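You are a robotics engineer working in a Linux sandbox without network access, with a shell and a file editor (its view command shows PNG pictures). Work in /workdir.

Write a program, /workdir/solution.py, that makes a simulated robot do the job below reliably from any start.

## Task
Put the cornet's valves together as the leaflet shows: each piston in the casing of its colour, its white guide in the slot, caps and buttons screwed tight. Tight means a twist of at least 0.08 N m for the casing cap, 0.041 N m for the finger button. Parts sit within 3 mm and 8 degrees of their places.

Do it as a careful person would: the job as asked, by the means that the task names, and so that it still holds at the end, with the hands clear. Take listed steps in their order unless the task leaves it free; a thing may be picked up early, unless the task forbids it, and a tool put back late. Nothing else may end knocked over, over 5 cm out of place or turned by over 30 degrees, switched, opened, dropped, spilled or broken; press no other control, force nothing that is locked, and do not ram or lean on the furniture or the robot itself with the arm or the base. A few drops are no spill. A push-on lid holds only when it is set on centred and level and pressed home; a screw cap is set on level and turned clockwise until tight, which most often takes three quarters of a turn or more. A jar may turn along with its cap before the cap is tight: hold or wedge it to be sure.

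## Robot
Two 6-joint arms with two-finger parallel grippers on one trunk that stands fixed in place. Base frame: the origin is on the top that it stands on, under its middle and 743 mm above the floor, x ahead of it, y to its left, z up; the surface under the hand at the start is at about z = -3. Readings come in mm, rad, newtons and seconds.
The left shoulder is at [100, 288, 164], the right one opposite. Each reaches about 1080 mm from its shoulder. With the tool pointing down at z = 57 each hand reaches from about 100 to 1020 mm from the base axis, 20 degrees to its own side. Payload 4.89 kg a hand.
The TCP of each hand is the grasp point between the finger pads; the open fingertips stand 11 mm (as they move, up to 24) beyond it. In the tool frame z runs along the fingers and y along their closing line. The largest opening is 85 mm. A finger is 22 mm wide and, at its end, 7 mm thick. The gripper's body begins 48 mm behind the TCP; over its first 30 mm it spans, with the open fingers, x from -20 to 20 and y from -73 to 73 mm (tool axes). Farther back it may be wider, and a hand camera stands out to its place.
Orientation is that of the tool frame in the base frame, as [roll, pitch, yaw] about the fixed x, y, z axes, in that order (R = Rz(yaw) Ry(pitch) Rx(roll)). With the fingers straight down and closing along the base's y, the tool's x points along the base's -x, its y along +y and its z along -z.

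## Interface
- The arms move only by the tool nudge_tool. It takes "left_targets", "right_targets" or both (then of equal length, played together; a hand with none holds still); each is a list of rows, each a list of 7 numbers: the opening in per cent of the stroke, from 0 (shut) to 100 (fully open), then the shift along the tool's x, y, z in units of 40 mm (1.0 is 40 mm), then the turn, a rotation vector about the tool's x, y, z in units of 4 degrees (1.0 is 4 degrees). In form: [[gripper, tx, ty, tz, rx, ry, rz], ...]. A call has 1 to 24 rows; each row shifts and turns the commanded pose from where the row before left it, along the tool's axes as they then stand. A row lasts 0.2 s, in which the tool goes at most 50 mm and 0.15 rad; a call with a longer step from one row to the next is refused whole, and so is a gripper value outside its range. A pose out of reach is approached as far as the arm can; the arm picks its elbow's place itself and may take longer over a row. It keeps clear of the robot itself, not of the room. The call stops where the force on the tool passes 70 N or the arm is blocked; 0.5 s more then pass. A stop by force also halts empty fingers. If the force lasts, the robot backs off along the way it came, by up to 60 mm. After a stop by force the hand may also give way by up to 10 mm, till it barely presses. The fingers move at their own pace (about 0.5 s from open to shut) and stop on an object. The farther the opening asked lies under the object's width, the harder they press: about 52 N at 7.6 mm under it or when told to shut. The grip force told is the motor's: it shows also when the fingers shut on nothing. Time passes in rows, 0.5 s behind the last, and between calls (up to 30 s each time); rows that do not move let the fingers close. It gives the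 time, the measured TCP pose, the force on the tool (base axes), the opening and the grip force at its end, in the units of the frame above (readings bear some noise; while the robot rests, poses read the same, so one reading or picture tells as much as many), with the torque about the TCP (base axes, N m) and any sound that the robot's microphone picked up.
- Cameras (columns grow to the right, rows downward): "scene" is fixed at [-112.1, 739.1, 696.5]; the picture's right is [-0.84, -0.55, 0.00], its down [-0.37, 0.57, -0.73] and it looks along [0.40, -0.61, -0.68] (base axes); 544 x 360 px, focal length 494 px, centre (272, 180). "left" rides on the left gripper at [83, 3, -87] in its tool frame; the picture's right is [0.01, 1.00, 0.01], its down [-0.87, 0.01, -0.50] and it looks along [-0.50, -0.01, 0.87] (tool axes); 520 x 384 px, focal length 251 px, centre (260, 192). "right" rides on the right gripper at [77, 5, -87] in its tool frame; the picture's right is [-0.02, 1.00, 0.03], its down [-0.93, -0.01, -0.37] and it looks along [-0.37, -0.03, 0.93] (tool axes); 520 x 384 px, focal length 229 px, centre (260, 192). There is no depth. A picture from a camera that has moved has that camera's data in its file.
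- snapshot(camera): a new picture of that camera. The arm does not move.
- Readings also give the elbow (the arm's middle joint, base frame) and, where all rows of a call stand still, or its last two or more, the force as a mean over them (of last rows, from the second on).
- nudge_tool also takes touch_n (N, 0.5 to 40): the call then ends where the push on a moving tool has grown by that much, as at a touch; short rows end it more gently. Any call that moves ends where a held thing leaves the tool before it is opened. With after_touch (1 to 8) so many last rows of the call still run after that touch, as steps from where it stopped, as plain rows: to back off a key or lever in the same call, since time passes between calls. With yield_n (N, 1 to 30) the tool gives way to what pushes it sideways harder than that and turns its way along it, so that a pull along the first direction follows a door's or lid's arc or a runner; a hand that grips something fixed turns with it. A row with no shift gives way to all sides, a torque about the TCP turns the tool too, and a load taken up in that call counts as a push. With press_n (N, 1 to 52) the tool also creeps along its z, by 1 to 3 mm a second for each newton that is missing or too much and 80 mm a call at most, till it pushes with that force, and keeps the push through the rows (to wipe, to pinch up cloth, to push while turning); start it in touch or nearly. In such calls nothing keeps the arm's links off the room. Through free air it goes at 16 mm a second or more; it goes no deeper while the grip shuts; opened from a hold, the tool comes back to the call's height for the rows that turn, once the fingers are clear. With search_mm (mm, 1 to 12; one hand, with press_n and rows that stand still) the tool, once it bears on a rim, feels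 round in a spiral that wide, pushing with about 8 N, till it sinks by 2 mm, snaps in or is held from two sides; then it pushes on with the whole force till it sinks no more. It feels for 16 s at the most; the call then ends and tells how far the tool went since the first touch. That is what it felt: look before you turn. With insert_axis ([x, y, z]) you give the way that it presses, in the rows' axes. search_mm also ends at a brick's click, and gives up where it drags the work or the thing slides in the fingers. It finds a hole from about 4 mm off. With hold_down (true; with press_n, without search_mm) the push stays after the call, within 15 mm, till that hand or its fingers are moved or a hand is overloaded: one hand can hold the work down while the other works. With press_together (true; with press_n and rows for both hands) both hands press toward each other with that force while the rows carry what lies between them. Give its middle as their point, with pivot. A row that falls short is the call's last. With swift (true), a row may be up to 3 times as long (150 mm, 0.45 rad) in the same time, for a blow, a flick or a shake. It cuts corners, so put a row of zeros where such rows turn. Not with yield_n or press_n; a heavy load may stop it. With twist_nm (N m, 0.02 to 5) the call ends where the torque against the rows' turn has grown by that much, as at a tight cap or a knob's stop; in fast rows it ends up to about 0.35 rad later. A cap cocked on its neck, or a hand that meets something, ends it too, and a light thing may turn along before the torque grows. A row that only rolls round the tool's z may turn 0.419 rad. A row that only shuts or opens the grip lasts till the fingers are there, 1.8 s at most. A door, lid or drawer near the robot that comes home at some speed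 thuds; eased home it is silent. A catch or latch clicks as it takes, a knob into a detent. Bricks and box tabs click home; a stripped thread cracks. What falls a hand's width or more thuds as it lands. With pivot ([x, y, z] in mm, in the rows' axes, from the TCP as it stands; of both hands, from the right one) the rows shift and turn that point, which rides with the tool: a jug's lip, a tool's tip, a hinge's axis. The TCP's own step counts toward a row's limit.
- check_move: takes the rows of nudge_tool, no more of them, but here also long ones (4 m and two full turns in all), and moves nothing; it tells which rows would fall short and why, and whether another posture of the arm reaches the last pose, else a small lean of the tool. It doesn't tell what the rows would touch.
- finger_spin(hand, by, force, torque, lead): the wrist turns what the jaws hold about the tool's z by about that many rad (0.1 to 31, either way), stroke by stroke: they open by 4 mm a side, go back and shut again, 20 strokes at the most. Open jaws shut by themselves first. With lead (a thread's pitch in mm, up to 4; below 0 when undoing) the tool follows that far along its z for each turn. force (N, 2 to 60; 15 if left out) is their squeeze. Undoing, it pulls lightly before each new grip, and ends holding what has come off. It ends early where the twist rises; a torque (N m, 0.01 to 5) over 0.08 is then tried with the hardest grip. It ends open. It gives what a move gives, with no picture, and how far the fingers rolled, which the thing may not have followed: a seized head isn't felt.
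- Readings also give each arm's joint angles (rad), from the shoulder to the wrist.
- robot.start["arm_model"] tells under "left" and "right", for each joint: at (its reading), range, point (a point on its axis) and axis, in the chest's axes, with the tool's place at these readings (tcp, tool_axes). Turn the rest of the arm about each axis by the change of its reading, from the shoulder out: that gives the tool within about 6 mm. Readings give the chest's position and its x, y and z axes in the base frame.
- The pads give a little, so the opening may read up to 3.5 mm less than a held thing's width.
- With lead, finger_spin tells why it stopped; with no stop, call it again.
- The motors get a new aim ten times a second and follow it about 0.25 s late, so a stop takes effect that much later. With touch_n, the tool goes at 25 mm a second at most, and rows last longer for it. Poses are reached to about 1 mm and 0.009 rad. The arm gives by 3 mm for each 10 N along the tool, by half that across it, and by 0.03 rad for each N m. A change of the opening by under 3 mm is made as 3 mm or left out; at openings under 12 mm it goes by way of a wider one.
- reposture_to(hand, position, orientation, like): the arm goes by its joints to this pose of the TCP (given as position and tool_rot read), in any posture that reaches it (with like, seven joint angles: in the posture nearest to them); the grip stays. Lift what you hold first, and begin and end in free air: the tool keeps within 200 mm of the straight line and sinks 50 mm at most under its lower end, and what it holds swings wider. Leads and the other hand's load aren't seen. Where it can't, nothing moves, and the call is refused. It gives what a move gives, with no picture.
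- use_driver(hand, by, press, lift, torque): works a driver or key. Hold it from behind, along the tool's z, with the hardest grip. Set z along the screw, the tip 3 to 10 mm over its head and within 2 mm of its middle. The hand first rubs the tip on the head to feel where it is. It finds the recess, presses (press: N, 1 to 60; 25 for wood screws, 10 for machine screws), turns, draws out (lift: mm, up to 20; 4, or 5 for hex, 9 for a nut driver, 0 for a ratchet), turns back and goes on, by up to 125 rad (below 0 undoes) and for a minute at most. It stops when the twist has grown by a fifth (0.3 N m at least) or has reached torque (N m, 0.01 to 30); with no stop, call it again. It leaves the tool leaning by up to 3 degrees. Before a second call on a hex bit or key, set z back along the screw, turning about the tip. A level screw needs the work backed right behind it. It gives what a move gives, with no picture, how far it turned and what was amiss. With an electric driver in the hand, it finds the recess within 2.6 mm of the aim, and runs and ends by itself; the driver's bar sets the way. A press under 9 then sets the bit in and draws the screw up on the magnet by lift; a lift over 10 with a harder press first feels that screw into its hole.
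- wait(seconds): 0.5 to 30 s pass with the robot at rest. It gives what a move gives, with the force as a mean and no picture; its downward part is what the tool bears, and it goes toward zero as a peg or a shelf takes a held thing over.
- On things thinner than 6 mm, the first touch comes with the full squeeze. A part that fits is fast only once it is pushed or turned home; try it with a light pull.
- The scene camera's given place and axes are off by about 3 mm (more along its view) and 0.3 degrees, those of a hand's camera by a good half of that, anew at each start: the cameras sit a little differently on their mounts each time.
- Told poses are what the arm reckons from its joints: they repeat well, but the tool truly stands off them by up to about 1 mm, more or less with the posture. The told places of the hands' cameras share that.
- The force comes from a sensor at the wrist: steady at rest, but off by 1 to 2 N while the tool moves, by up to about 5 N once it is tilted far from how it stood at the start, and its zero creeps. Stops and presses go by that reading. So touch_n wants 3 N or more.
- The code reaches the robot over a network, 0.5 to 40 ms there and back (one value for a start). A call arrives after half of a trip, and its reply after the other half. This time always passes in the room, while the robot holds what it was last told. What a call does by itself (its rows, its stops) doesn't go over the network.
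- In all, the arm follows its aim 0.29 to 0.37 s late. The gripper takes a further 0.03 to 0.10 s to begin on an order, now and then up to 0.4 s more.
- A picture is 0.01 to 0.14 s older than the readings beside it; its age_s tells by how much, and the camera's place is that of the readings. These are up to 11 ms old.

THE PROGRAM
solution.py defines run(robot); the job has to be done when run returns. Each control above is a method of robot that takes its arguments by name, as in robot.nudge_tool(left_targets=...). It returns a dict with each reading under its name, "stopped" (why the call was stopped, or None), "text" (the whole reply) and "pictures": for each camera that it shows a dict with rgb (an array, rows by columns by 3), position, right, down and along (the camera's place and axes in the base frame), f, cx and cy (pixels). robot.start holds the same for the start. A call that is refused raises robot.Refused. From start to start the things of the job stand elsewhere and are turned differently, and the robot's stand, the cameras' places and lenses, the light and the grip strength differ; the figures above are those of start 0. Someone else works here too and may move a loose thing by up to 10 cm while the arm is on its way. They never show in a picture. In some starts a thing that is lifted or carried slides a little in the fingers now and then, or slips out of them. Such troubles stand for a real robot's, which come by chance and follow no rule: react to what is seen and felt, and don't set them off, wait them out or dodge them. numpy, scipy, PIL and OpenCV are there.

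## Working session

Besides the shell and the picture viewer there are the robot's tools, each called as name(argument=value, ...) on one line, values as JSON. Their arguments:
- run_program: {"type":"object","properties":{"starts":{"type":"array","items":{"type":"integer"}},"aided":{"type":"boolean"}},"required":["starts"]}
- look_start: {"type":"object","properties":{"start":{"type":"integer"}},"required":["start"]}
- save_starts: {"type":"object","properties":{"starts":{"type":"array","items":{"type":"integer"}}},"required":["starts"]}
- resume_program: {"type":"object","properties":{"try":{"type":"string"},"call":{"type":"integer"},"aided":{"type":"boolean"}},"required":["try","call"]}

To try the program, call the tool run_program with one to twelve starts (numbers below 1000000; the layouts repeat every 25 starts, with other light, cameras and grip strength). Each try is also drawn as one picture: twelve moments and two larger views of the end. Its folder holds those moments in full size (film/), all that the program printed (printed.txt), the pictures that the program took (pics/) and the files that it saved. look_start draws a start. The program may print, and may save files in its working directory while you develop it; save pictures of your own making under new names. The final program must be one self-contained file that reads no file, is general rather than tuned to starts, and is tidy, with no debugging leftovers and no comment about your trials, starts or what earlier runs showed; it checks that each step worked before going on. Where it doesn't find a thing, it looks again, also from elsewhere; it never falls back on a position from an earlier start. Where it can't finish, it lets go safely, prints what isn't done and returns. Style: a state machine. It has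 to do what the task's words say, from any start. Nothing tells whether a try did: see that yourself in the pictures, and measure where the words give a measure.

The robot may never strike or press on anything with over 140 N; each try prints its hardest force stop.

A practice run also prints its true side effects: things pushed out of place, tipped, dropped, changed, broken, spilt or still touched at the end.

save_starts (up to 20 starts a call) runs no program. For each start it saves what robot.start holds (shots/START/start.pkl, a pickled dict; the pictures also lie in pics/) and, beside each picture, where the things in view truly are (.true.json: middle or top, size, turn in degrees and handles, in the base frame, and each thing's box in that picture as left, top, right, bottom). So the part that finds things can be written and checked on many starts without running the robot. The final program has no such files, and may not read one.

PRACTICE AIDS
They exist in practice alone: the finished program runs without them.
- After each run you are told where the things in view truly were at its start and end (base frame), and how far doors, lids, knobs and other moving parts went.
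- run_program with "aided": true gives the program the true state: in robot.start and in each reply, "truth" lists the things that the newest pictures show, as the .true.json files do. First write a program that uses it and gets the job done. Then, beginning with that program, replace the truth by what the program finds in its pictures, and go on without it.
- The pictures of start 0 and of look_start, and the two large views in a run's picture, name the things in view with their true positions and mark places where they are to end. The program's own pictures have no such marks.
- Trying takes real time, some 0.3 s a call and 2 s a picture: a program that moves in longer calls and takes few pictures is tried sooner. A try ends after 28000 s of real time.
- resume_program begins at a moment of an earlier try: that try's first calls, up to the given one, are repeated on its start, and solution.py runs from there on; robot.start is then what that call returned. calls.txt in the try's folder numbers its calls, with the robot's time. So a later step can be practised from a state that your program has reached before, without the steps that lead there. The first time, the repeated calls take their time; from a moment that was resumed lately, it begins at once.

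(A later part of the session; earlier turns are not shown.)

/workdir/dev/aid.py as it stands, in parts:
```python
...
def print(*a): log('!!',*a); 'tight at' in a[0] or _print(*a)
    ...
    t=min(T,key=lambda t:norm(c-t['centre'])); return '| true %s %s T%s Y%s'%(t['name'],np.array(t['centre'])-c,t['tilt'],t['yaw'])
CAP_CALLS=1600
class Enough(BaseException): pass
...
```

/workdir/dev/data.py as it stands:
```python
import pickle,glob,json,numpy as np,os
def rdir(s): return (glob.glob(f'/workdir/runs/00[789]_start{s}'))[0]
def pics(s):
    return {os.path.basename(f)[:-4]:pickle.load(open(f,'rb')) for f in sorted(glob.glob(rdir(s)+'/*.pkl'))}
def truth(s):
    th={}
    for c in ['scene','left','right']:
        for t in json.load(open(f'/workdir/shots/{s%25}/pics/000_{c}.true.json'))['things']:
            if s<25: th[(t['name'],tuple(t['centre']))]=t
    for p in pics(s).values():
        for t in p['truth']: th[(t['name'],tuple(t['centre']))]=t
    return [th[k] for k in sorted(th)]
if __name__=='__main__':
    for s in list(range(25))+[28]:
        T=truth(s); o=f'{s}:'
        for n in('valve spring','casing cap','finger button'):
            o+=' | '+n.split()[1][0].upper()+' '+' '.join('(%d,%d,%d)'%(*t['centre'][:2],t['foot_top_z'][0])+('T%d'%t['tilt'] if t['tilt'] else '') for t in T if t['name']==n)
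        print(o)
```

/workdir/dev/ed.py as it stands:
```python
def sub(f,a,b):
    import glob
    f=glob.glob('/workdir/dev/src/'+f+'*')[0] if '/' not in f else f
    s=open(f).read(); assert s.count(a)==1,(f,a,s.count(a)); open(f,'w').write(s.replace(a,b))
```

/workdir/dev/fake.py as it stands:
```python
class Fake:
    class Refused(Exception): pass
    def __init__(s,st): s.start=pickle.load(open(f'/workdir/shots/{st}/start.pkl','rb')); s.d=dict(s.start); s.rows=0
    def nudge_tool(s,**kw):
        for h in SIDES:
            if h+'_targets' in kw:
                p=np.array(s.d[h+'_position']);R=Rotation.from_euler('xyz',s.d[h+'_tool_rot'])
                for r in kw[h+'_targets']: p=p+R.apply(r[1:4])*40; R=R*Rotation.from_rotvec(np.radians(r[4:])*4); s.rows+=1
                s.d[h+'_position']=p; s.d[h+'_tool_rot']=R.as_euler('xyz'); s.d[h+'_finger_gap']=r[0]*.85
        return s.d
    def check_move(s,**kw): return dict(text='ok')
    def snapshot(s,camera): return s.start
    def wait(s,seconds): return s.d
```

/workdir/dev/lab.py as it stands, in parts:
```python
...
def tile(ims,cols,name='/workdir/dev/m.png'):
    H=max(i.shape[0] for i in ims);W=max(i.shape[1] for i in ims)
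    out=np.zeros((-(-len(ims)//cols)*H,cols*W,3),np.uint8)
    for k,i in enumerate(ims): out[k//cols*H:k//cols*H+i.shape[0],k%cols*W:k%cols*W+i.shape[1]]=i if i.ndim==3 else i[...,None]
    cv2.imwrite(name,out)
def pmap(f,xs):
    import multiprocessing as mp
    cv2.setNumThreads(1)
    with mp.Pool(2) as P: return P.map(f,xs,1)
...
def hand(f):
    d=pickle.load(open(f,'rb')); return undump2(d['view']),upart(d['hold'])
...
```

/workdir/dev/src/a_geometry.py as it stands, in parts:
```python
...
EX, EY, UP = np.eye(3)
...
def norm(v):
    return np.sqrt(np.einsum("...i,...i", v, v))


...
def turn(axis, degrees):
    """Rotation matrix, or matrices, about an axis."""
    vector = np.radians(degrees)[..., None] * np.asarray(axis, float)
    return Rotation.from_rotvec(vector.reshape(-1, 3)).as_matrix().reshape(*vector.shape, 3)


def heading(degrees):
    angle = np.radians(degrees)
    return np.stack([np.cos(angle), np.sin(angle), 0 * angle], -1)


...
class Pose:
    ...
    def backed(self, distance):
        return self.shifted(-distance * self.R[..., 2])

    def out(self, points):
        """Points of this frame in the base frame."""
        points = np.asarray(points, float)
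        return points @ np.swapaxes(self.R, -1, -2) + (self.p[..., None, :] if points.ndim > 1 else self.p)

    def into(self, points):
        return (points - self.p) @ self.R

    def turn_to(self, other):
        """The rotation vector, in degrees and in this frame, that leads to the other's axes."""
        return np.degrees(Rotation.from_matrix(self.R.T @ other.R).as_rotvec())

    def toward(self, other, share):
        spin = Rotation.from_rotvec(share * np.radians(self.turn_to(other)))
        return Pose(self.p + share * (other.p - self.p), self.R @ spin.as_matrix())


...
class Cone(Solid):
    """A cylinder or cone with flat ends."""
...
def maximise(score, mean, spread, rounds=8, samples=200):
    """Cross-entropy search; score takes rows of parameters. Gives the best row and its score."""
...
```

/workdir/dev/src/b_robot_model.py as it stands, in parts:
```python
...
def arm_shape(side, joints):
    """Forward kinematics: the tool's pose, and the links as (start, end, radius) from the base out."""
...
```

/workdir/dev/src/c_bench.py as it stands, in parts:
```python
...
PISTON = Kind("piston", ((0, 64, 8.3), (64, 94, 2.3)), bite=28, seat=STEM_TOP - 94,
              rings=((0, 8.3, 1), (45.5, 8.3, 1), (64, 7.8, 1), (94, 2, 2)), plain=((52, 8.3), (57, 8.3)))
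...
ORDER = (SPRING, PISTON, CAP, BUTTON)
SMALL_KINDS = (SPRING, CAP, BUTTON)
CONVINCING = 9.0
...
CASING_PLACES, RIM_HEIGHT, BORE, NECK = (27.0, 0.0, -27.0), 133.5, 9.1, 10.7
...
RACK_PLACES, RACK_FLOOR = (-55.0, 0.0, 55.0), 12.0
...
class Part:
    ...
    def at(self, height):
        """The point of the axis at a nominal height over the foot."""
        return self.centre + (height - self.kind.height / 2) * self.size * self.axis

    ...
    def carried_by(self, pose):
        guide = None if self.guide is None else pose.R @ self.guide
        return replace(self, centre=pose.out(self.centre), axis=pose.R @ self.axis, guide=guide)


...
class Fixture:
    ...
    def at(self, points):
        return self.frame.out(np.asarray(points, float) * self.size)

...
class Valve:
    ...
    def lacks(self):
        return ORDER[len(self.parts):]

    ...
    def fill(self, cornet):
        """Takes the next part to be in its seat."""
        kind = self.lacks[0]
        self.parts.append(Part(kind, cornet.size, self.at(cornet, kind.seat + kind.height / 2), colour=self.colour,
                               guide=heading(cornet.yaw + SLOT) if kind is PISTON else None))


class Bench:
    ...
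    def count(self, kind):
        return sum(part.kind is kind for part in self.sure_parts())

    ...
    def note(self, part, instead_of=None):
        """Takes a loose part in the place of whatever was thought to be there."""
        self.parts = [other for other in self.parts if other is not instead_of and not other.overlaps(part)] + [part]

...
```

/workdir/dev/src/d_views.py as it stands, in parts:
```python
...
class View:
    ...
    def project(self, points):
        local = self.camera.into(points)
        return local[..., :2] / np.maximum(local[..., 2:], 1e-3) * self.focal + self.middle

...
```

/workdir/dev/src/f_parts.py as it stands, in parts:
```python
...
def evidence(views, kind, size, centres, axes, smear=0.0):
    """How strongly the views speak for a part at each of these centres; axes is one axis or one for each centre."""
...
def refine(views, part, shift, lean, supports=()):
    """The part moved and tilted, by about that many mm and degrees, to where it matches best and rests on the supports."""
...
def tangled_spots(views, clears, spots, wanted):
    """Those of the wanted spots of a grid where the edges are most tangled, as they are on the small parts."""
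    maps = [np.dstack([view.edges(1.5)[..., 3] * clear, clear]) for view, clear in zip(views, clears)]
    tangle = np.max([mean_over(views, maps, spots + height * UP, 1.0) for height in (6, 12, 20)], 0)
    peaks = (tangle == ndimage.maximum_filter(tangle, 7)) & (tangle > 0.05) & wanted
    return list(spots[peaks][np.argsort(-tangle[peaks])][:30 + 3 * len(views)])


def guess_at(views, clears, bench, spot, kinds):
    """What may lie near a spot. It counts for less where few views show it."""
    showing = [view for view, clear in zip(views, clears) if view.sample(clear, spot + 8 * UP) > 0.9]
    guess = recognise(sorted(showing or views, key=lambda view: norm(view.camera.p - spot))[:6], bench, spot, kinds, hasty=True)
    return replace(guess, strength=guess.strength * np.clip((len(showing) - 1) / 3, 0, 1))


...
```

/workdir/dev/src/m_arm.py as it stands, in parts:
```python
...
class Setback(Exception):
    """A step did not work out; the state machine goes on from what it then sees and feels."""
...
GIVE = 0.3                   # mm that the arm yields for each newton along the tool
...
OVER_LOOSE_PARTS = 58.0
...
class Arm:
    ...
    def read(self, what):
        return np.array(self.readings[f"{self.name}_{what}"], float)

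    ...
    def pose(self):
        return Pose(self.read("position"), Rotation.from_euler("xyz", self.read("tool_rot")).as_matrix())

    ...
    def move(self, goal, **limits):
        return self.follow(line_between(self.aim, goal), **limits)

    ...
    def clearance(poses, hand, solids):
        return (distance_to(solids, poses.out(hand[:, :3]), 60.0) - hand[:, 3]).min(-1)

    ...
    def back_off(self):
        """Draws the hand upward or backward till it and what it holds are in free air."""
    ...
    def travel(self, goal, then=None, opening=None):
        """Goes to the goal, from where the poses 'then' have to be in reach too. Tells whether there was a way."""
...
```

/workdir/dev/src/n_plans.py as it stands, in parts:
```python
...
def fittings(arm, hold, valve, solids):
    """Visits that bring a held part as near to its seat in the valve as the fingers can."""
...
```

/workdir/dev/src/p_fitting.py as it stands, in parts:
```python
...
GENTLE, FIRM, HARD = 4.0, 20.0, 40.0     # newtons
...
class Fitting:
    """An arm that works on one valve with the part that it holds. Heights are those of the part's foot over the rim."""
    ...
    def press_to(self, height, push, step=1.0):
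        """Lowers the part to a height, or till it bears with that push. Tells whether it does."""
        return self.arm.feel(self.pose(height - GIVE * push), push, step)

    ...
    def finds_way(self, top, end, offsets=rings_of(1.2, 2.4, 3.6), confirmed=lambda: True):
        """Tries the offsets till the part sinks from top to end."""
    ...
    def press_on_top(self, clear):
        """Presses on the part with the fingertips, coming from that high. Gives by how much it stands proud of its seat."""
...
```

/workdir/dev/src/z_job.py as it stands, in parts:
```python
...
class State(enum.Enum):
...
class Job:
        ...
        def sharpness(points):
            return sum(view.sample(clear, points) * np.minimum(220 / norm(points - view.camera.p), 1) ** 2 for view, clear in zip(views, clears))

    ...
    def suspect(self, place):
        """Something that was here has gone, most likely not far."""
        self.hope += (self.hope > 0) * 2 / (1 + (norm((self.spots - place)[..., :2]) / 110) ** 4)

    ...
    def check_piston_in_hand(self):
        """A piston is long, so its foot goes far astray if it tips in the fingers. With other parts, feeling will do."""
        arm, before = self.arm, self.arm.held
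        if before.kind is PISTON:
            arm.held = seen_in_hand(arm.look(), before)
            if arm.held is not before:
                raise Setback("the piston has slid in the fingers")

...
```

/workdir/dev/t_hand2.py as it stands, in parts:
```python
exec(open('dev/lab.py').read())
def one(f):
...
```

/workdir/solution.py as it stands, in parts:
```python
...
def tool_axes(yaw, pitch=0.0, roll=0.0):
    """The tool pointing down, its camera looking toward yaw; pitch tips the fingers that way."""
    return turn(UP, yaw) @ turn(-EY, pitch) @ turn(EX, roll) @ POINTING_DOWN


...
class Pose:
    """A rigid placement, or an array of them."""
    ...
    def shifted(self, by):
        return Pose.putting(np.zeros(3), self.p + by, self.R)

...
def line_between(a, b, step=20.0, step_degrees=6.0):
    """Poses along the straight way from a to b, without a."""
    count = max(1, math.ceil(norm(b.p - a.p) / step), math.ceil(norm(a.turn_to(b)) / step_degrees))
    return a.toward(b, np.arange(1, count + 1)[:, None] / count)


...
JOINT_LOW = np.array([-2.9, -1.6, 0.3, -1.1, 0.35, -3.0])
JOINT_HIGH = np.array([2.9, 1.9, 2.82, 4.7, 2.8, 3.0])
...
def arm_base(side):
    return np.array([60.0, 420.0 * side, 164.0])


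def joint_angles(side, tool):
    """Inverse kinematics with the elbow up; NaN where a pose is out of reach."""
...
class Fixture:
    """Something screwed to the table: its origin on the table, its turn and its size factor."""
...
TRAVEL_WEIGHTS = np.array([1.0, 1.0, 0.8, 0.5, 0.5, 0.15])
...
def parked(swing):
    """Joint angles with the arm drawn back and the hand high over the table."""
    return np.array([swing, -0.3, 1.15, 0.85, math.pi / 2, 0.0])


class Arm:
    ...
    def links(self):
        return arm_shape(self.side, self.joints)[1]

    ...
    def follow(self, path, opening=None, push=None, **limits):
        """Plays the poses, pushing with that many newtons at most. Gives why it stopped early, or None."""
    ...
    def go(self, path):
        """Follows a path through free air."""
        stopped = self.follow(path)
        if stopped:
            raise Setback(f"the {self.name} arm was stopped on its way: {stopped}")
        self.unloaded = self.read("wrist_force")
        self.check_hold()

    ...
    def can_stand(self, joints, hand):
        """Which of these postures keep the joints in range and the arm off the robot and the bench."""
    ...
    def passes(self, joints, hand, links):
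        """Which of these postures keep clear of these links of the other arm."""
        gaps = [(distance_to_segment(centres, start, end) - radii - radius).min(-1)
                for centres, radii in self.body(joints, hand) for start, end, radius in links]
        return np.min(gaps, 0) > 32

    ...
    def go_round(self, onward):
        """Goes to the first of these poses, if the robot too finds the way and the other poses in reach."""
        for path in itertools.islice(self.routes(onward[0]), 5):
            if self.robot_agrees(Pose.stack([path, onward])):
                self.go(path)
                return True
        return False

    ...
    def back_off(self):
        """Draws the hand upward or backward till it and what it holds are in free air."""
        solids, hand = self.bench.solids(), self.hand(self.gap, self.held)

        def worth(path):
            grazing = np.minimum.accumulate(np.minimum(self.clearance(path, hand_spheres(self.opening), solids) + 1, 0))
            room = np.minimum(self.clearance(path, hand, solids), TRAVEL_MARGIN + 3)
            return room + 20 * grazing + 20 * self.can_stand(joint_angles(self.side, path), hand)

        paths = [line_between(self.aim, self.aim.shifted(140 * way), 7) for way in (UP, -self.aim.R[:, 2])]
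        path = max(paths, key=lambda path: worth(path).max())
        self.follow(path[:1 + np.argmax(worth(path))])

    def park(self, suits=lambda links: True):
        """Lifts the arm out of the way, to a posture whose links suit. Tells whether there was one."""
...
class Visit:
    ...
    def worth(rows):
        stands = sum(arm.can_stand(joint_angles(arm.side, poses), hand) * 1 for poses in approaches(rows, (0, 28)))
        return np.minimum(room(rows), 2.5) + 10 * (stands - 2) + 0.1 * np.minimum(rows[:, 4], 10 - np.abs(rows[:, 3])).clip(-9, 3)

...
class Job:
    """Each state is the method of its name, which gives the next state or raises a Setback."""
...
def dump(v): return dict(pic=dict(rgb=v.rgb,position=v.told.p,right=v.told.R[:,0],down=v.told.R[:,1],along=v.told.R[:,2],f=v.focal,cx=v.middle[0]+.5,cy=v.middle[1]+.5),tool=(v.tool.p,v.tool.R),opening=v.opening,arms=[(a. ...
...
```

```bash
cd /workdir && cat > dev/t.py <<'E'
exec(open('dev/lab.py').read())
ims=[]
for f in ['039_start53/hand0405','039_start53/hand0500','039_start53/hand0629','039_start47/hand0259','039_start47/hand0305','039_start47/hand0460','038_start46/hand0394','039_start53/hand0946']:
    v,h=hand('runs/'+f+'.pkl'); c=v.tool.out(h.centre); T=[t for t in v.truth if t['name'].endswith('piston')]
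    t=min(T,key=lambda t:norm(c-t['centre'])); tc=np.array(t['centre'],float); p=replace(h.carried_by(v.tool),centre=tc)
    uv=v.project(v.tool.out([0,0,55])).astype(int); im=v.rgb[uv[1]-70:uv[1]+70,uv[0]-40:uv[0]+40,::-1]; im=cv2.resize(im,None,fx=3,fy=3,interpolation=cv2.INTER_CUBIC)
    ims.append(im)
    d=np.arange(-8,24,2.); cc=v.tool.into(tc)*[1,1,0]+(h.centre[2]+d[:,None])*UP
    print(f,'%.1f'%(v.tool.into(tc)[2]-h.centre[2]),evidence([v],PISTON,h.size,v.tool.out(cc),p.axis).round())
tile(ims,4)
E
OMP_NUM_THREADS=1 python3 dev/t.py
```

```text
039_start53/hand0405 -0.4 [ 6.  4. 15. 25. 21. 17.  5.  3. -1. -4. -3. -4. -3.  3.  9.  6.]
039_start53/hand0500 14.3 [  5.   5.   8.  -2.  -2.  -7.  -4.  -0.  -3.   2.  18.  15.  14.  -5. -13. -10.]
039_start53/hand0629 18.3 [ -5.  -3.  -7.  -2.  -7.  -8. -14. -19. -16. -19. -12.  -4.   0.   6.   5.  -3.]
039_start47/hand0259 10.2 [17. 22. 17. 22. 16. 16. 22. 24. 31. 24. 21. 20. 13. 11.  7.  9.]
039_start47/hand0305 -15.7 [24. 24. 20. 26. 23. 22. 22. 17. 13.  4.  4.  5.  9.  6. -5. -7.]
039_start47/hand0460 -0.3 [ 8.  5. 15. 24. 17.  8. -4. -7. -3. -1. -5. -7. -1.  4.  2. -8.]
038_start46/hand0394 13.6 [ 6. -3. -8. -8. -1.  3.  4. 14. 20. 18. 12.  2. -2. -1. -6. -7.]
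039_start53/hand0946 0.2 [ 13.  16.  16.  15.  16.  15.   9.  11.   6.  10.   2.   4.   0. -12.  -6.  -5.]
```

View /workdir/dev/m.png

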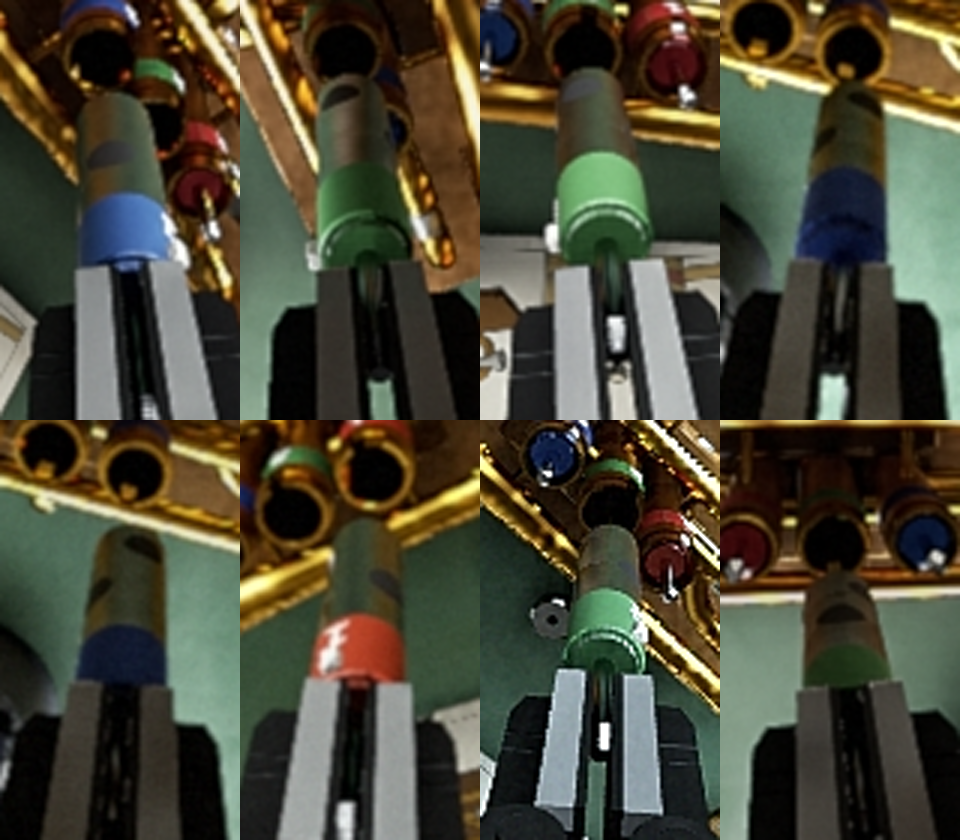

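```bash
cd /workdir && cat > dev/t_hand2.py <<'E'
exec(open('dev/lab.py').read())
def seen2(view, hold, spread=(3,12,5), pen=3, gain=4):
    pinch, spread = hold.at(hold.kind.height - hold.kind.bite / 2), np.array(spread,float)
    def moved(rows):
        turns = turn(EY, rows[..., 2])
        return pinch + rows[..., :2] @ [np.cross(EY,hold.axis), -hold.axis] + turns @ (hold.centre - pinch), turns @ hold.axis
    def score(rows, smear=0.0):
        centres, axes = moved(rows)
        match = evidence([view], hold.kind, hold.size, view.tool.out(centres), axes @ view.tool.R.T, smear)
        return match - pen * np.abs(rows / spread).sum(-1)
    rng = np.random.default_rng(0)
    unmoved = score(rng.uniform(-1, 1, (200, 3)) * (1.2, 1.5, 1.0)).max()
    rows = rng.laplace(size=(5000, 3)) * spread *[.7,1,.7]
    fits = [maximise(score, row, (1,1.5,1.5), 6, 100) for row in rows[np.argsort(-score(rows, 0.8))[:5]]]
    best, match = max(fits, key=lambda fit: fit[1])
    centre, axis = moved(best)
    seen = replace(hold, centre=centre, axis=axis)
    return seen if match > unmoved + gain and norm(seen.at(0) - hold.at(0)) > 3.5 else hold
VAR={'old':seen_in_hand,'a':seen2,'b':lambda v,h:seen2(v,h,(2,14,4)),'c':lambda v,h:seen2(v,h,(2,14,3),3,5),'d':lambda v,h:seen2(v,h,(1.5,20,3),3,4)}
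def one(f):
    v,h=hand(f)
    if h.kind is not PISTON or not v.truth: return None
    c=v.tool.out(h.centre); T=[t for t in v.truth if t['name'].endswith('piston')]
    if not T: return None
    t=min(T,key=lambda t:norm(c-t['centre'])); tc=v.tool.into(np.array(t['centre'],float))
    if norm(tc-h.centre)>40: return None
    hs=[('real' if norm(tc-h.centre)>2 else 'same',h)]
    if norm(tc-h.centre)<2 and hash(f)%4==0:
        hs+=[('ax',replace(h,centre=h.centre+d*h.axis)) for d in (10,18)]
        pin=h.at(80)
        for a in(5,-8): T=turn(EY,a); hs.append(('tilt',replace(h,centre=pin+T@(h.centre-pin),axis=T@h.axis)))
    out=[]
    for n,g in hs:
        E={}
        for k,fn in VAR.items():
            r=fn(v,g); d=tc-r.centre; ax=h.axis; E[k]=(d@np.cross(EY,ax),d@ax,r.carried_by(v.tool).tilt-t['tilt'],r is not g)
        out.append((f[5:-4],n,tc-g.centre,t['tilt'],E))
    return out
R=sum([r for r in pmap(one,sorted(glob.glob('runs/03[2-9]*/hand*.pkl')+glob.glob('runs/04*/hand*.pkl'))) if r],[])
for n in('same','ax','tilt','real'):
    for k in VAR:
        E=np.abs([r[4][k] for r in R if r[1]==n]); print(n,k,len(E),'changed',E[:,3].sum(),'lat>2',(E[:,0]>2).sum(),'ax>4',(E[:,1]>4).sum(),'tilt>2.5',(E[:,2]>2.5).sum())
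for r in R:
    if r[1]=='real' and r[3]>1: print(r[0],r[2].round(1),r[3],*[np.round(r[4][k],1) for k in('old','b')])
E
time OMP_NUM_THREADS=1 PYTHONHASHSEED=1 python3 dev/t_hand2.py | tail -70
```

```text
same old 114 changed 1.0 lat>2 0 ax>4 0 tilt>2.5 1
same a 114 changed 1.0 lat>2 0 ax>4 0 tilt>2.5 1
same b 114 changed 1.0 lat>2 0 ax>4 0 tilt>2.5 1
same c 114 changed 1.0 lat>2 0 ax>4 0 tilt>2.5 1
same d 114 changed 2.0 lat>2 0 ax>4 0 tilt>2.5 1
ax old 34 changed 11.0 lat>2 1 ax>4 24 tilt>2.5 1
ax a 34 changed 30.0 lat>2 0 ax>4 4 tilt>2.5 0
ax b 34 changed 31.0 lat>2 0 ax>4 3 tilt>2.5 0
ax c 34 changed 31.0 lat>2 0 ax>4 3 tilt>2.5 0
ax d 34 changed 33.0 lat>2 0 ax>4 1 tilt>2.5 0
tilt old 34 changed 34.0 lat>2 1 ax>4 0 tilt>2.5 1
tilt a 34 changed 34.0 lat>2 1 ax>4 1 tilt>2.5 1
tilt b 34 changed 34.0 lat>2 1 ax>4 2 tilt>2.5 2
tilt c 34 changed 32.0 lat>2 5 ax>4 5 tilt>2.5 6
tilt d 34 changed 32.0 lat>2 6 ax>4 5 tilt>2.5 5
real old 18 changed 6.0 lat>2 4 ax>4 9 tilt>2.5 2
real a 18 changed 8.0 lat>2 3 ax>4 5 tilt>2.5 1
real b 18 changed 8.0 lat>2 3 ax>4 5 tilt>2.5 1
real c 18 changed 8.0 lat>2 3 ax>4 5 tilt>2.5 1
real d 18 changed 8.0 lat>2 3 ax>4 5 tilt>2.5 1
038_start25/hand0513 [-2.1  0.3  1. ] 3 [-0.1 -0.2  1.6  1. ] [-0.9  3.   1.5  1. ]
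039_start47/hand0305 [  0.3  -0.2 -15.7] 2 [-0.1 16.3  3.1  1. ] [ 1.  -0.7 -0.6  1. ]
039_start47/hand0310 [  0.5  -0.5 -16.4] 8 [ 1.5 16.3 -7.9  0. ] [ 1.5 16.3 -7.9  0. ]
039_start53/hand0634 [-5.1 -1.3  7.6] 2 [ 4.8 -7.8 -1.8  0. ] [ 4.8 -7.8 -1.8  0. ]
real	1m8.529s
user	2m1.610s
sys	0m10.369s
```

```bash
cd /workdir && for d in runs/039_*; do echo $d $(grep -c DISAGREE $d/log.txt); done; cat runs/039_*/log.txt | grep DISAGREE | grep -o "would meet[a-z' ]*\|out of reach[a-z' ]*\|joint [0-9a-z ]*" | sort | uniq -c | sort -rn | head; cat runs/039_*/log.txt | grep DISAGREE | shuf -n 8 --random-source=/bin/ls | cut -c1-430; grep -B3 -A1 "^205 \!\!" runs/039_start38/log.txt | cut -c1-400; grep "^20[345] " runs/039_start38/raw.txt
```

```text
runs/039_start25 34
runs/039_start36 1
runs/039_start38 47
runs/039_start44 0
runs/039_start47 0
runs/039_start48 52
runs/039_start49 70
runs/039_start53 44
runs/039_start71 5
    152 would meet the robot's body
    101 would meet the other arm
286 DISAGREE left hand would fall short: row 21, 22, 23, 24 (row 21: the arm would meet the robot's body; short by 1.0 mm and 0.07 rad; another posture of the arm reaches the last pose)
248 DISAGREE left hand would fall short: row 2, 3, 4, 5, 6, 7, 8, 9, 10, 11 (row 2: the arm would meet the robot's body; short by 3.0 mm and 0.105 rad; another posture of the arm reaches the last pose)
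238 DISAGREE right hand would fall short: row 24 (row 24: the arm would meet the robot's body; short by 8.0 mm and 0.0 rad; no clear posture reaches the last pose from here; it does with the tool turned by [0.244, 0.07, 0.0] rad about the base axes)
446 DISAGREE left hand would fall short: row 18 (row 18: the arm would meet the robot's body; short by 21.0 mm and 0.0 rad; no clear posture reaches the last pose from here; it does with the tool turned by [-0.07, 0.244, 0.0] rad about the base axes)
1499 DISAGREE left hand would fall short: row 11 (row 11: the arm would meet the robot's body; short by 6.0 mm and 0.017 rad; no clear posture reaches the last pose from here; it does with the tool turned by [0.0, -0.209, -0.175] rad about the base axes)
430 DISAGREE right hand would fall short: row 6, 7, 8, 9, 10, 11, 12, 13, 14, 15, 16, 17, 18, 19, 20, 21, 22, 23, 24 (row 6: the arm would meet the other arm; short by 45.0 mm and 0.017 rad; another posture of the arm reaches the last pose)
346 DISAGREE right hand would fall short: row 5, 6, 7, 8, 9, 10, 11, 12, 13, 14, 15, 16, 17, 18, 19, 20, 21, 22, 23, 24 (row 5: the arm would meet the other arm; short by 38.0 mm and 0.105 rad; another posture of the arm reaches the last pose)
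620 DISAGREE right hand would fall short: row 8, 9, 10, 11, 12, 13, 14 (row 8: the arm would meet the other arm; short by 33.0 mm and 0.035 rad; another posture of the arm reaches the last pose)
197 CHECK left t345 cpu51 mem384
197 CHOOSE spring green spring[157.7 344.9   9.6] T0 s27
197 EXAMINE left t345 cpu51 mem384
205 !! Setback: the left arm was stopped on its way: the arm fell short.
205 RECOVER left t359 cpu51 mem384
204 {'left_targets': 24} [157.6, 314.6, 77.5] [2.939, 0.651, -1.883] [1.8, -0.7, -1.1] [0.15, 0.23, 0.23] 85.2 None
205 {'left_targets': 2} [157.7, 315.8, 76.1] [3.069, 0.689, -1.681] [1.0, -0.7, -0.7] [0.11, 0.15, 0.14] 85.2 Nonegrep: warning: stray \ before !
grep: warning: stray \ before !
```

```bash
cd /workdir && cp -r dev/src dev/src_039 && cat > dev/t.py <<'E'
from ed import sub
# A: in-hand
sub('f_','np.array([4.0, 4.0, 7.0])','np.array([2.5, 14.0, 5.0])')
sub('f_','rows[..., :2] @ [EX, UP] + turns','rows[..., :2] @ [np.cross(EY, hold.axis), hold.axis] + turns')
sub('f_','''    rows = rng.standard_normal((4000, 3)) * spread * 1.3
    fits = [maximise(score, row, spread / 4, 6, 100)''','''    rows = rng.laplace(0, 0.8 * spread, (5000, 3))
    fits = [maximise(score, row, (1, 1.5, 1.5), 6, 100)''')
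# B: aim
sub('m_','GIVE = 0.3                   # mm that the arm yields for each newton along the tool','GIVE = 0.4                   # mm that arm and pads yield for each newton along the tool; half that across it')
sub('m_','''            miss = norm(self.pose.p - piece.p[-1]) - 2 * GIVE * norm(self.load)
            if reply["stopped"] or miss > 8 or norm(self.pose.turn_to(piece[-1])) > 4:
                self.aim = self.pose
                return reply["stopped"] or "the arm fell short"
            self.aim = piece[-1].toward(self.pose, 0.5 if norm(self.load) < 1.5 else 0)
        return None
''','''            load = norm(self.load)
            relieved = self.pose.backed(GIVE * self.load @ self.pose.R[:, 2] * (load > 6))
            miss = norm(relieved.p - piece.p[-1])
            if reply["stopped"] or miss > 8 + GIVE * load or norm(self.pose.turn_to(piece[-1])) > 4:
                self.aim = relieved
                return reply["stopped"] or "the arm fell short"
            self.aim = piece[-1].toward(self.pose, 0.5 * (load < 1.5))
            if miss > 3:        # the robot has given way after an earlier stop
                self.aim = self.aim.backed(-self.aim.into(relieved.p)[2])
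        return None
''')
# C: gauge
sub('p_','''    def slide_to(self''','''    def gauge(self):
        """Sets the part on the rim, beside the bore, to feel how far it hangs out of the fingers."""
        self.offset = BORE * self.size * heading(self.arm.cornet.yaw)
        if self.press_to(-20, GENTLE, 2.0):
            self.take_height_as(0.5)
        self.arm.move(self.pose(6))
        self.offset = np.zeros(3)

    def take_height_as(self, height):
        self.hold = replace(self.hold, centre=self.hold.centre - (self.height - height) * self.size * self.hold.axis)

    def slide_to(self''')
sub('p_','''            self.hold = replace(self.hold, centre=self.hold.centre - (self.height - top - 0.5) * self.size * self.hold.axis)
''','''            self.take_height_as(top + 0.5)
''')
sub('p_','''            return self.finds_way(0, -10) and''','''            self.gauge()
            return self.finds_way(0, -10) and''')
# D
sub('z_','self.bench.parts.append(arm.held.carried_by(arm.pose))','self.bench.note(arm.held.carried_by(visit.pose))')
# E
sub('m_','OVER_LOOSE_PARTS = 58.0','OVER_SMALL_PARTS, OVER_PISTONS = 58.0, 125.0')
sub('m_','''    def sweep(self''','''    def headroom(self, poses, hand):
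        """How high the hand passes over parts that are not accounted for, which may stand anywhere."""
        tall = self.bench.lacks_piston and not (self.held or self.other.held)
        return poses.out(hand[:, :3])[..., 2].min(-1) - self.bench.level - (OVER_PISTONS if tall else OVER_SMALL_PARTS)

    def sweep(self''')
sub('m_','''            joints = np.linspace(nodes[a], nodes[b], 3 * len(self.sweep(nodes[a], nodes[b])))[1:]
            return (self.clearance(arm_shape(self.side, joints)[0], hand, solids).min() > min(margins[a], margins[b])
''','''            joints = np.linspace(nodes[a], nodes[b], 3 * len(self.sweep(nodes[a], nodes[b])))[1:]
            poses = arm_shape(self.side, joints)[0]
            headroom = self.headroom(poses, hand)
            return (headroom.min() > min(headroom[0], headroom[-1], 0) - 10
                    and self.clearance(poses, hand, solids).min() > min(margins[a], margins[b])
''')
sub('m_','''TRAVEL_MARGIN + 3)
            return room + 20''','''TRAVEL_MARGIN + 3) + np.minimum(self.headroom(path, hand), 0) / 10
            return room + 20''')
sub('m_','poses = poses[poses.out(hand[:, :3])[..., 2].min(-1) > self.bench.level + OVER_LOOSE_PARTS]','poses = poses[self.headroom(poses, hand) > 0]')
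sub('c_','''    @functools.cached_property
    def solids(self):
        return [Cone(self.at(low)''','''    @property
    def is_sure(self):
        return self.credit > 2 * CONVINCING

    @functools.cached_property
    def solids(self):
        return [Cone(self.at(low)''')
sub('c_','if part.credit > 2 * CONVINCING] + [part','if part.is_sure] + [part')
sub('c_','''    def solids(self, without=None):''','''    @property
    def lacks_piston(self):
        return self.count(PISTON) < len(self.valves)

    def racked_pistons(self):
        return [Part(PISTON, self.size, self.rack.at((x, 0, RACK_FLOOR + PISTON.height / 2))) for x in RACK_PLACES]

    def solids(self, without=None):''')
sub('z_','bench.parts = [Part(PISTON, bench.size, bench.rack.at((x, 0, RACK_FLOOR + PISTON.height / 2))) for x in RACK_PLACES]','bench.parts = bench.racked_pistons()')
sub('z_','''        kinds = ORDER if bench.count(PISTON) < len(bench.valves) else SMALL_KINDS
        guesses = [guess_at(views, clears, bench, spot, kinds) for spot in tangled_spots(views, clears, self.spots, shown > sharp_enough)]
''','''        kinds = ORDER if bench.lacks_piston else SMALL_KINDS
        guesses = [guess_at(views, clears, bench, spot, kinds) for spot in tangled_spots(views, clears, self.spots, shown > sharp_enough)]
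        guesses += [refine(views, piston, 1, 0) for piston in bench.racked_pistons() if bench.lacks_piston and sharpness(piston.top) > 1.5]
''')
sub('z_','''            if part.kind is self.kind:
                return part.strength
''','''            if part.kind is self.kind:      # a piston that has gone astray is looked for before the others are moved
                return 0 if part.kind is PISTON and part.is_sure and self.bench.lacks_piston else part.strength
''')
sub('z_','if guess.credit > 2 * CONVINCING:','if guess.is_sure:')
sub('z_','''            self.suspect(part.centre)
            raise Setback(f"the {part.kind.name} is not where''','''            self.miss(part, part.centre)
            raise Setback(f"the {part.kind.name} is not where''')
sub('z_','''            self.suspect(arm.pose.p)
            self.bench.note(replace(self.part, strength=CONVINCING, examined=False))     # it may have dropped back
''','''            self.miss(self.part, arm.pose.p)
''')
sub('z_','''    # Finding the next part
''','''    def miss(self, part, place):
        """The part is not in the fingers as it should be; it may also be where it was taken from."""
        self.suspect(place)
        self.bench.note(replace(part, strength=CONVINCING, examined=False))

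    # Finding the next part
''')
# F
sub('z_','''        arm, self.fitting = self.arm, None
        for visit in itertools.islice(fittings(arm, arm.held, self.valve, self.bench.solids()), 8):
            if arm.travel(visit.hover, visit.pose):
                self.check_piston_in_hand()
                self.fitting = Fitting(arm, self.valve, visit)
''','''        arm = self.arm
        for visit in itertools.islice(fittings(arm, arm.held, self.valve, self.bench.solids()), 8):
            self.fitting = Fitting(arm, self.valve, visit)
            if arm.travel(visit.hover, visit.pose):
                self.check_piston_in_hand()
''')
E
cd dev && python3 t.py && cd .. && grep -n "fitting" dev/src/z_job.py
```

```text
45:        self.kind = self.part = self.valve = self.fitting = None
47:        self.tries = 0          # at fitting the part as it is now held
232:        for visit in itertools.islice(fittings(arm, arm.held, self.valve, self.bench.solids()), 8):
233:            self.fitting = Fitting(arm, self.valve, visit)
248:        arm, self.fitting = self.arm, None
263:        if not self.fitting.insert():
268:        twist = self.fitting.tighten()
276:        arm.let_go(self.fitting.visit.opening)
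277:        if self.kind is SPRING and arm.close_on(self.fitting.hold):
278:            arm.held = self.fitting.hold
286:        kind, valve, fitting, self.fitting = self.kind, self.valve, self.fitting, None
295:            proud = fitting.press_on_top(22 + 0.7 * kind.height * slipped)
320:        return State.CHECK if self.fitting else State.CHOOSE
```

```bash
cd /workdir && cat > dev/t.py <<'E'
from ed import sub
sub('z_','''        arm, self.fitting = self.arm, None
        solids, spots''','''        arm = self.arm
        solids, spots''')
sub('z_','''        self.valve.fill(self.bench.cornet)
        arm.back_off()''','''        self.fitting.is_complete = True
        self.valve.fill(self.bench.cornet)
        arm.back_off()''')
sub('z_','''        kind, valve, fitting, self.fitting = self.kind, self.valve, self.fitting, None
        slipped = kind in valve.lacks
        if slipped:
''','''        kind, valve, slipped = self.kind, self.valve, not self.fitting.is_complete
        if kind in valve.lacks:
''')
sub('z_','proud = fitting.press_on_top(','proud = self.fitting.press_on_top(')
sub('z_','''            self.suspect(valve.parts.pop().centre)
            raise''','''            self.suspect(valve.parts.pop().centre)
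            self.fitting = None
            raise''')
sub('z_','''        self.kind = self.valve.lacks[0]
''','''        self.kind, self.fitting = self.valve.lacks[0], None
''')
sub('z_','''        arm.back_off()
        if arm.held:
            return State.SET_DOWN if self.tries > (self.kind is PISTON) else State.CARRY
        return State.CHECK if self.fitting else State.CHOOSE
''','''        at_valve = self.fitting and norm((arm.pose.p - self.fitting.visit.pose.p)[:2]) < 30
        arm.back_off()
        if arm.held:
            return State.SET_DOWN if self.tries > (self.kind is PISTON) else State.CARRY
        return State.CHECK if at_valve else State.CHOOSE
''')
sub('p_','''        self.offset, self.spin = np.zeros(3), 0.0
''','''        self.offset, self.spin = np.zeros(3), 0.0
        self.is_complete = False
''')
E
cd dev && python3 t.py && cd .. && sed -i 's/CAP_CALLS=1600/CAP_CALLS=2200/' dev/aid.py && cat dev/t_smoke.py dev/t_route.py dev/fake.py
```

```text
exec(open('dev/lab.py').read())
for f in sys.argv[1:]:
    j=fake_job(f); V,place,b=vset(f); j.close_views=lambda *a,**k:list(V)
    print(j.choose(),j.kind.name,j.part.centre); j.part=min(j.bench.parts,key=lambda p:norm(p.centre-place)); t0=time.time()
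    if j.part.kind is PISTON:
        for a in j.arms: a.look_around=lambda *a,**k:[]
    print(j.examine(),j.part.kind.name,j.part.strength,'%.1fs'%(time.time()-t0),[(p.kind.name[0],int(min(p.strength,999)),p.examined) for p in j.bench.parts if p.credit>18]); print(j.search(),j.recover())
exec(open('dev/lab.py').read()); import re
Arm.grips=lambda a,p:True; Job.check_piston_in_hand=lambda j:None
cases=[]
for d in sorted(glob.glob('runs/'+sys.argv[1])):
    for l in open(d+'/log.txt'):
        w=l.split()
        if len(w)<2: continue
        if w[1]=='CHOOSE': kind,col=w[2:4]
        if w[1]=='views': n=int(w[0])
        if w[1]=='piston': g=int(w[0])
        if w[1]=='PICK': cases.append((d,n,kind,col,g if kind=='piston' else 0))
if len(sys.argv)>2: cases=[c for c in cases if str(c[1]) in sys.argv[2:]]
ST=[]; _d=dijkstra; _r=Arm.routes; DETOUR=float(os.environ.get('D',DETOUR))
def dijkstra(*a,**k): ST[-1][0]+=1; return _d(*a,**k)
def route(a,g):
    ST.append([0,'X'])
    for r in _r(a,g): ST[-1][1]='/%d'%len(r); yield r
Arm.routes=route
def one(c):
    d,n,kind,col,g=c; f='%s/views%04d.pkl'%(d,n); j=fake_job(f); b=j.bench; cf='/tmp/part_%s_%d.pkl'%(d[5:],n)
    if g: p=upart(pickle.load(open('%s/guide%04d.pkl'%(d,g),'rb'))['part']); col=p.colour
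    else:
        if not os.path.exists(cf):
            V,place,_=vset(f); p=recognise(V,b,place,[k for k in ORDER if k.name==kind]).straightened(); pickle.dump((ORDER.index(p.kind),p.size,p.centre,p.axis),open(cf,'wb'))
        p=upart(pickle.load(open(cf,'rb')))
    b.note(p); j.part,j.kind,j.valve=p,p.kind,[v for v in b.valves if v.colour==col][0]; del ST[:]; t0=time.time(); o=''
    try:
        j.pick(); ST.append(['|','']); s=j.carry()
        if s is State.SET_DOWN: ST.append(['|SD','']); j.set_down()
    except Setback as e: o=' !!!! '+str(e)
    S=' '.join('%s%s'%tuple(x) for x in ST)
    if o or 'X' in S or 'SD' in S or time.time()-t0>6 or len(sys.argv)>2: print(d[5:],n,kind,'T%d'%p.tilt,j.arm.name[0],S[:150],'%ds'%(time.time()-t0),o)
pmap(one,cases); print(len(cases),'cases')
class Fake:
    class Refused(Exception): pass
    def __init__(s,st): s.start=pickle.load(open(f'/workdir/shots/{st}/start.pkl','rb')); s.d=dict(s.start); s.rows=0
    def nudge_tool(s,**kw):
        for h in SIDES:
            if h+'_targets' in kw:
                p=np.array(s.d[h+'_position']);R=Rotation.from_euler('xyz',s.d[h+'_tool_rot'])
                for r in kw[h+'_targets']: p=p+R.apply(r[1:4])*40; R=R*Rotation.from_rotvec(np.radians(r[4:])*4); s.rows+=1
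                s.d[h+'_position']=p; s.d[h+'_tool_rot']=R.as_euler('xyz'); s.d[h+'_finger_gap']=r[0]*.85
        return s.d
    def check_move(s,**kw): return dict(text='ok')
    def snapshot(s,camera): return s.start
    def wait(s,seconds): return s.d
```

```bash
cd /workdir && cat > dev/t.py <<'E'
from ed import sub
sub('m_','''        paths = [line_between(self.aim, self.aim.shifted(140 * way), 7) for way in (UP, -self.aim.R[:, 2])]
        path = max(paths, key=lambda path: worth(path).max())
        self.follow(path[:1 + np.argmax(worth(path))])
''','''        paths = [self.aim.shifted(np.outer(np.arange(0, 141, 7), way)) for way in (UP, -self.aim.R[:, 2])]
        path = max(paths, key=lambda path: worth(path).max())
        self.follow(path[1:1 + np.argmax(worth(path))])
''')
sub('z_','''        arm.back_off()
        if arm.held:
            return State.SET''','''        arm.back_off()
        arm.other.back_off()
        if arm.held:
            return State.SET''')
E
cd dev && python3 t.py && cd .. && cat > dev/e16.py <<'E'

import pickle,re,time
def run(robot):
    j=Job(robot); rng=np.random.default_rng(int(robot.start['left_position'][0]*10)); D=[]
    j.bench.fixed=j.bench.fixed[:1]; j.bench.cornet=Fixture(np.array([900.,0,0]),0)
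    for a in j.arms: a.go(line_between(a.aim,a.aim.shifted(80*UP)))
    for a in j.arms[::-1]: print(a.park())
    for a in j.arms:
        for sw in (0.3,1.1,2.0,2.6):
            print(a.name,sw,a.other.go_round(arm_shape(a.other.side,parked(sw)[None])[0]),len(D))
            n=0; t0=time.process_time()
            while n<110 and time.process_time()-t0<60:
                own=sw==0.3 or rng.random()<.25
                c=arm_base(a.side if own else -a.side); N=300
                p=c*[1,1,0]+np.c_[rng.uniform(-30,380,N),np.sign(c[1])*rng.uniform(-380,80,N),rng.uniform(10,260,N)]
                P=Pose(p,tool_axes(rng.uniform(-180,180,N),rng.uniform(-45,45,N))); J=joint_angles(a.side,P); hand=a.hand(85)
                ok=a.can_stand(J,hand); ok[ok]=a.passes(J[ok],hand,a.other.links())
                if not ok.any() or np.isnan(J[~ok]).any(-1).all(): continue
                g=J[ok][0]; bad=J[~ok & ~np.isnan(J).any(-1) & ((J>JOINT_LOW)&(J<JOINT_HIGH)).all(-1)]
                if not len(bad): continue
                b=bad[np.argmin(norm((bad-g)*TRAVEL_WEIGHTS))]
                Q=np.linspace(g,g+1.5*(b-g),60); f=a.can_stand(Q,hand)&a.passes(Q,hand,a.other.links()); e=Q[np.argmin(f)]
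                d=(b-g)/norm((b-g)*TRAVEL_WEIGHTS); Q=e+np.linspace(-.15,.1,16)[:,None]*d
                Q=np.r_[np.linspace(a.joints,Q[0],9)[1:-1],Q]
                W=np.linspace(a.joints,Q[7],40)
                if not (a.can_stand(W,hand)&a.passes(W,hand,a.other.links())).all(): continue
                try: t=robot.check_move(**a.rows(arm_shape(a.side,Q)[0]))['text']
                except robot.Refused: continue
                n+=1; D.append((a.side,a.other.joints,Q,t[:330]))
        a.other.go_round(arm_shape(a.other.side,parked(0.3)[None])[0])
    pickle.dump(D,open('self.pkl','wb'))
E
cat dev/src/*.py dev/e16.py > solution.py; cat > dev/t.py <<'E'
exec(open('dev/lab.py').read()); exec(open('dev/fake.py').read()); exec(open('dev/e16.py').read().replace('<110','<5').replace("'self.pkl'","'/tmp/self.pkl'")); run(Fake(0))
E
time OMP_NUM_THREADS=1 python3 dev/t.py
```

```text
True
True
left 0.3 True 0
left 1.1 True 5
left 2.0 True 10
left 2.6 True 15
right 0.3 True 20
right 1.1 True 25
right 2.0 True 30
right 2.6 True 35
real	0m2.101s
user	0m1.961s
sys	0m0.117s
```

run_program(starts=[0,1])

```text
start 0: the program ran to its end; ended at 67 s after 906 calls; force stops 0; side effects: none; picture: runs/040_start0/film.png
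truly, at the start (base frame, mm): valve spring middle [365.0, 354.0, 25.0], turned 161.0 degrees; red piston middle [270.0, 401.0, 61.0], turned -62.0 degrees; valve spring middle [381.0, 183.0, 17.0], turned -51.0 degrees; green piston middle [330.0, 396.0, 61.0], turned -147.0 degrees; valve spring middle [288.0, 321.0, 25.0], turned -89.0 degrees; blue piston middle [211.0, 408.0, 61.0], turned -77.0 degrees; casing cap middle [299.0, 188.0, 3.0], turned 28.0 degrees; finger button middle [345.0, -57.0, 5.0], turned 66.0 degrees; casing cap middle [345.0, 101.0, 3.0], turned -167.0 degrees; casing cap middle [91.0, 96.0, 3.0], turned -67.0 degrees; finger button middle [168.0, -165.0, 13.0], turned 169.0 degrees; leaflet middle [510.0, 26.0, 130.0], turned -101.0 degrees
truly, at the end (base frame, mm): valve spring middle [365.0, 354.0, 25.0], turned 161.0 degrees; red piston middle [270.0, 401.0, 61.0], turned -62.0 degrees; valve spring middle [381.0, 183.0, 17.0], turned -51.0 degrees; green piston middle [330.0, 396.0, 61.0], turned -147.0 degrees; valve spring middle [288.0, 321.0, 25.0], turned -89.0 degrees; blue piston middle [211.0, 408.0, 61.0], turned -77.0 degrees; casing cap middle [299.0, 188.0, 3.0], turned 28.0 degrees; finger button middle [345.0, -57.0, 5.0], turned 66.0 degrees; casing cap middle [345.0, 101.0, 3.0], turned -167.0 degrees; finger button middle [90.0, -99.0, 5.0], turned 62.0 degrees; casing cap middle [91.0, 96.0, 3.0], turned -67.0 degrees; finger button middle [168.0, -165.0, 13.0], turned 169.0 degrees
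True
True
left 0.3 True 0
left 1.1 True 110
left 2.0 True 220
left 2.6 True 330
right 0.3 True 440
right 1.1 True 550
right 2.0 True 660
right 2.6 True 770

start 1: the program ran to its end; ended at 87 s after 906 calls; force stops 0; side effects: none; picture: runs/040_start1/film.png
truly, at the start (base frame, mm): valve spring middle [171.0, 16.0, 13.0], turned -179.0 degrees; red piston middle [319.0, 298.0, 57.0], turned -59.0 degrees; valve spring middle [347.0, -32.0, 13.0], turned -81.0 degrees; green piston middle [260.0, 303.0, 57.0], turned -144.0 degrees; valve spring middle [141.0, -39.0, 13.0], turned -102.0 degrees; blue piston middle [379.0, 293.0, 57.0], turned -74.0 degrees; casing cap middle [195.0, -252.0, 7.0], turned -129.0 degrees; finger button middle [255.0, -251.0, 10.0], turned 33.0 degrees; casing cap middle [269.0, -392.0, -1.0], turned 178.0 degrees; finger button middle [245.0, -301.0, 10.0], turned -29.0 degrees; casing cap middle [150.0, -127.0, -1.0], turned 86.0 degrees; finger button middle [421.0, -281.0, 2.0], turned 77.0 degrees; leaflet middle [542.0, 27.0, 127.0], turned -99.0 degrees
truly, at the end (base frame, mm): valve spring middle [171.0, 16.0, 13.0], turned -179.0 degrees; red piston middle [319.0, 298.0, 57.0], turned -59.0 degrees; valve spring middle [347.0, -32.0, 13.0], turned -81.0 degrees; green piston middle [260.0, 303.0, 57.0], turned -144.0 degrees; valve spring middle [141.0, -39.0, 13.0], turned -102.0 degrees; blue piston middle [379.0, 293.0, 57.0], turned -74.0 degrees; casing cap middle [195.0, -252.0, 7.0], turned -129.0 degrees; finger button middle [255.0, -251.0, 10.0], turned 33.0 degrees; casing cap middle [269.0, -392.0, -1.0], turned 178.0 degrees; finger button middle [245.0, -301.0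, 10.0], turned -29.0 degrees; casing cap middle [150.0, -127.0, -1.0], turned 86.0 degrees; finger button middle [421.0, -281.0, 2.0], turned 77.0 degrees
True
True
left 0.3 True 0
left 1.1 True 110
left 2.0 True 220
left 2.6 True 330
right 0.3 True 440
right 1.1 True 550
right 2.0 True 660
right 2.6 True 770
```

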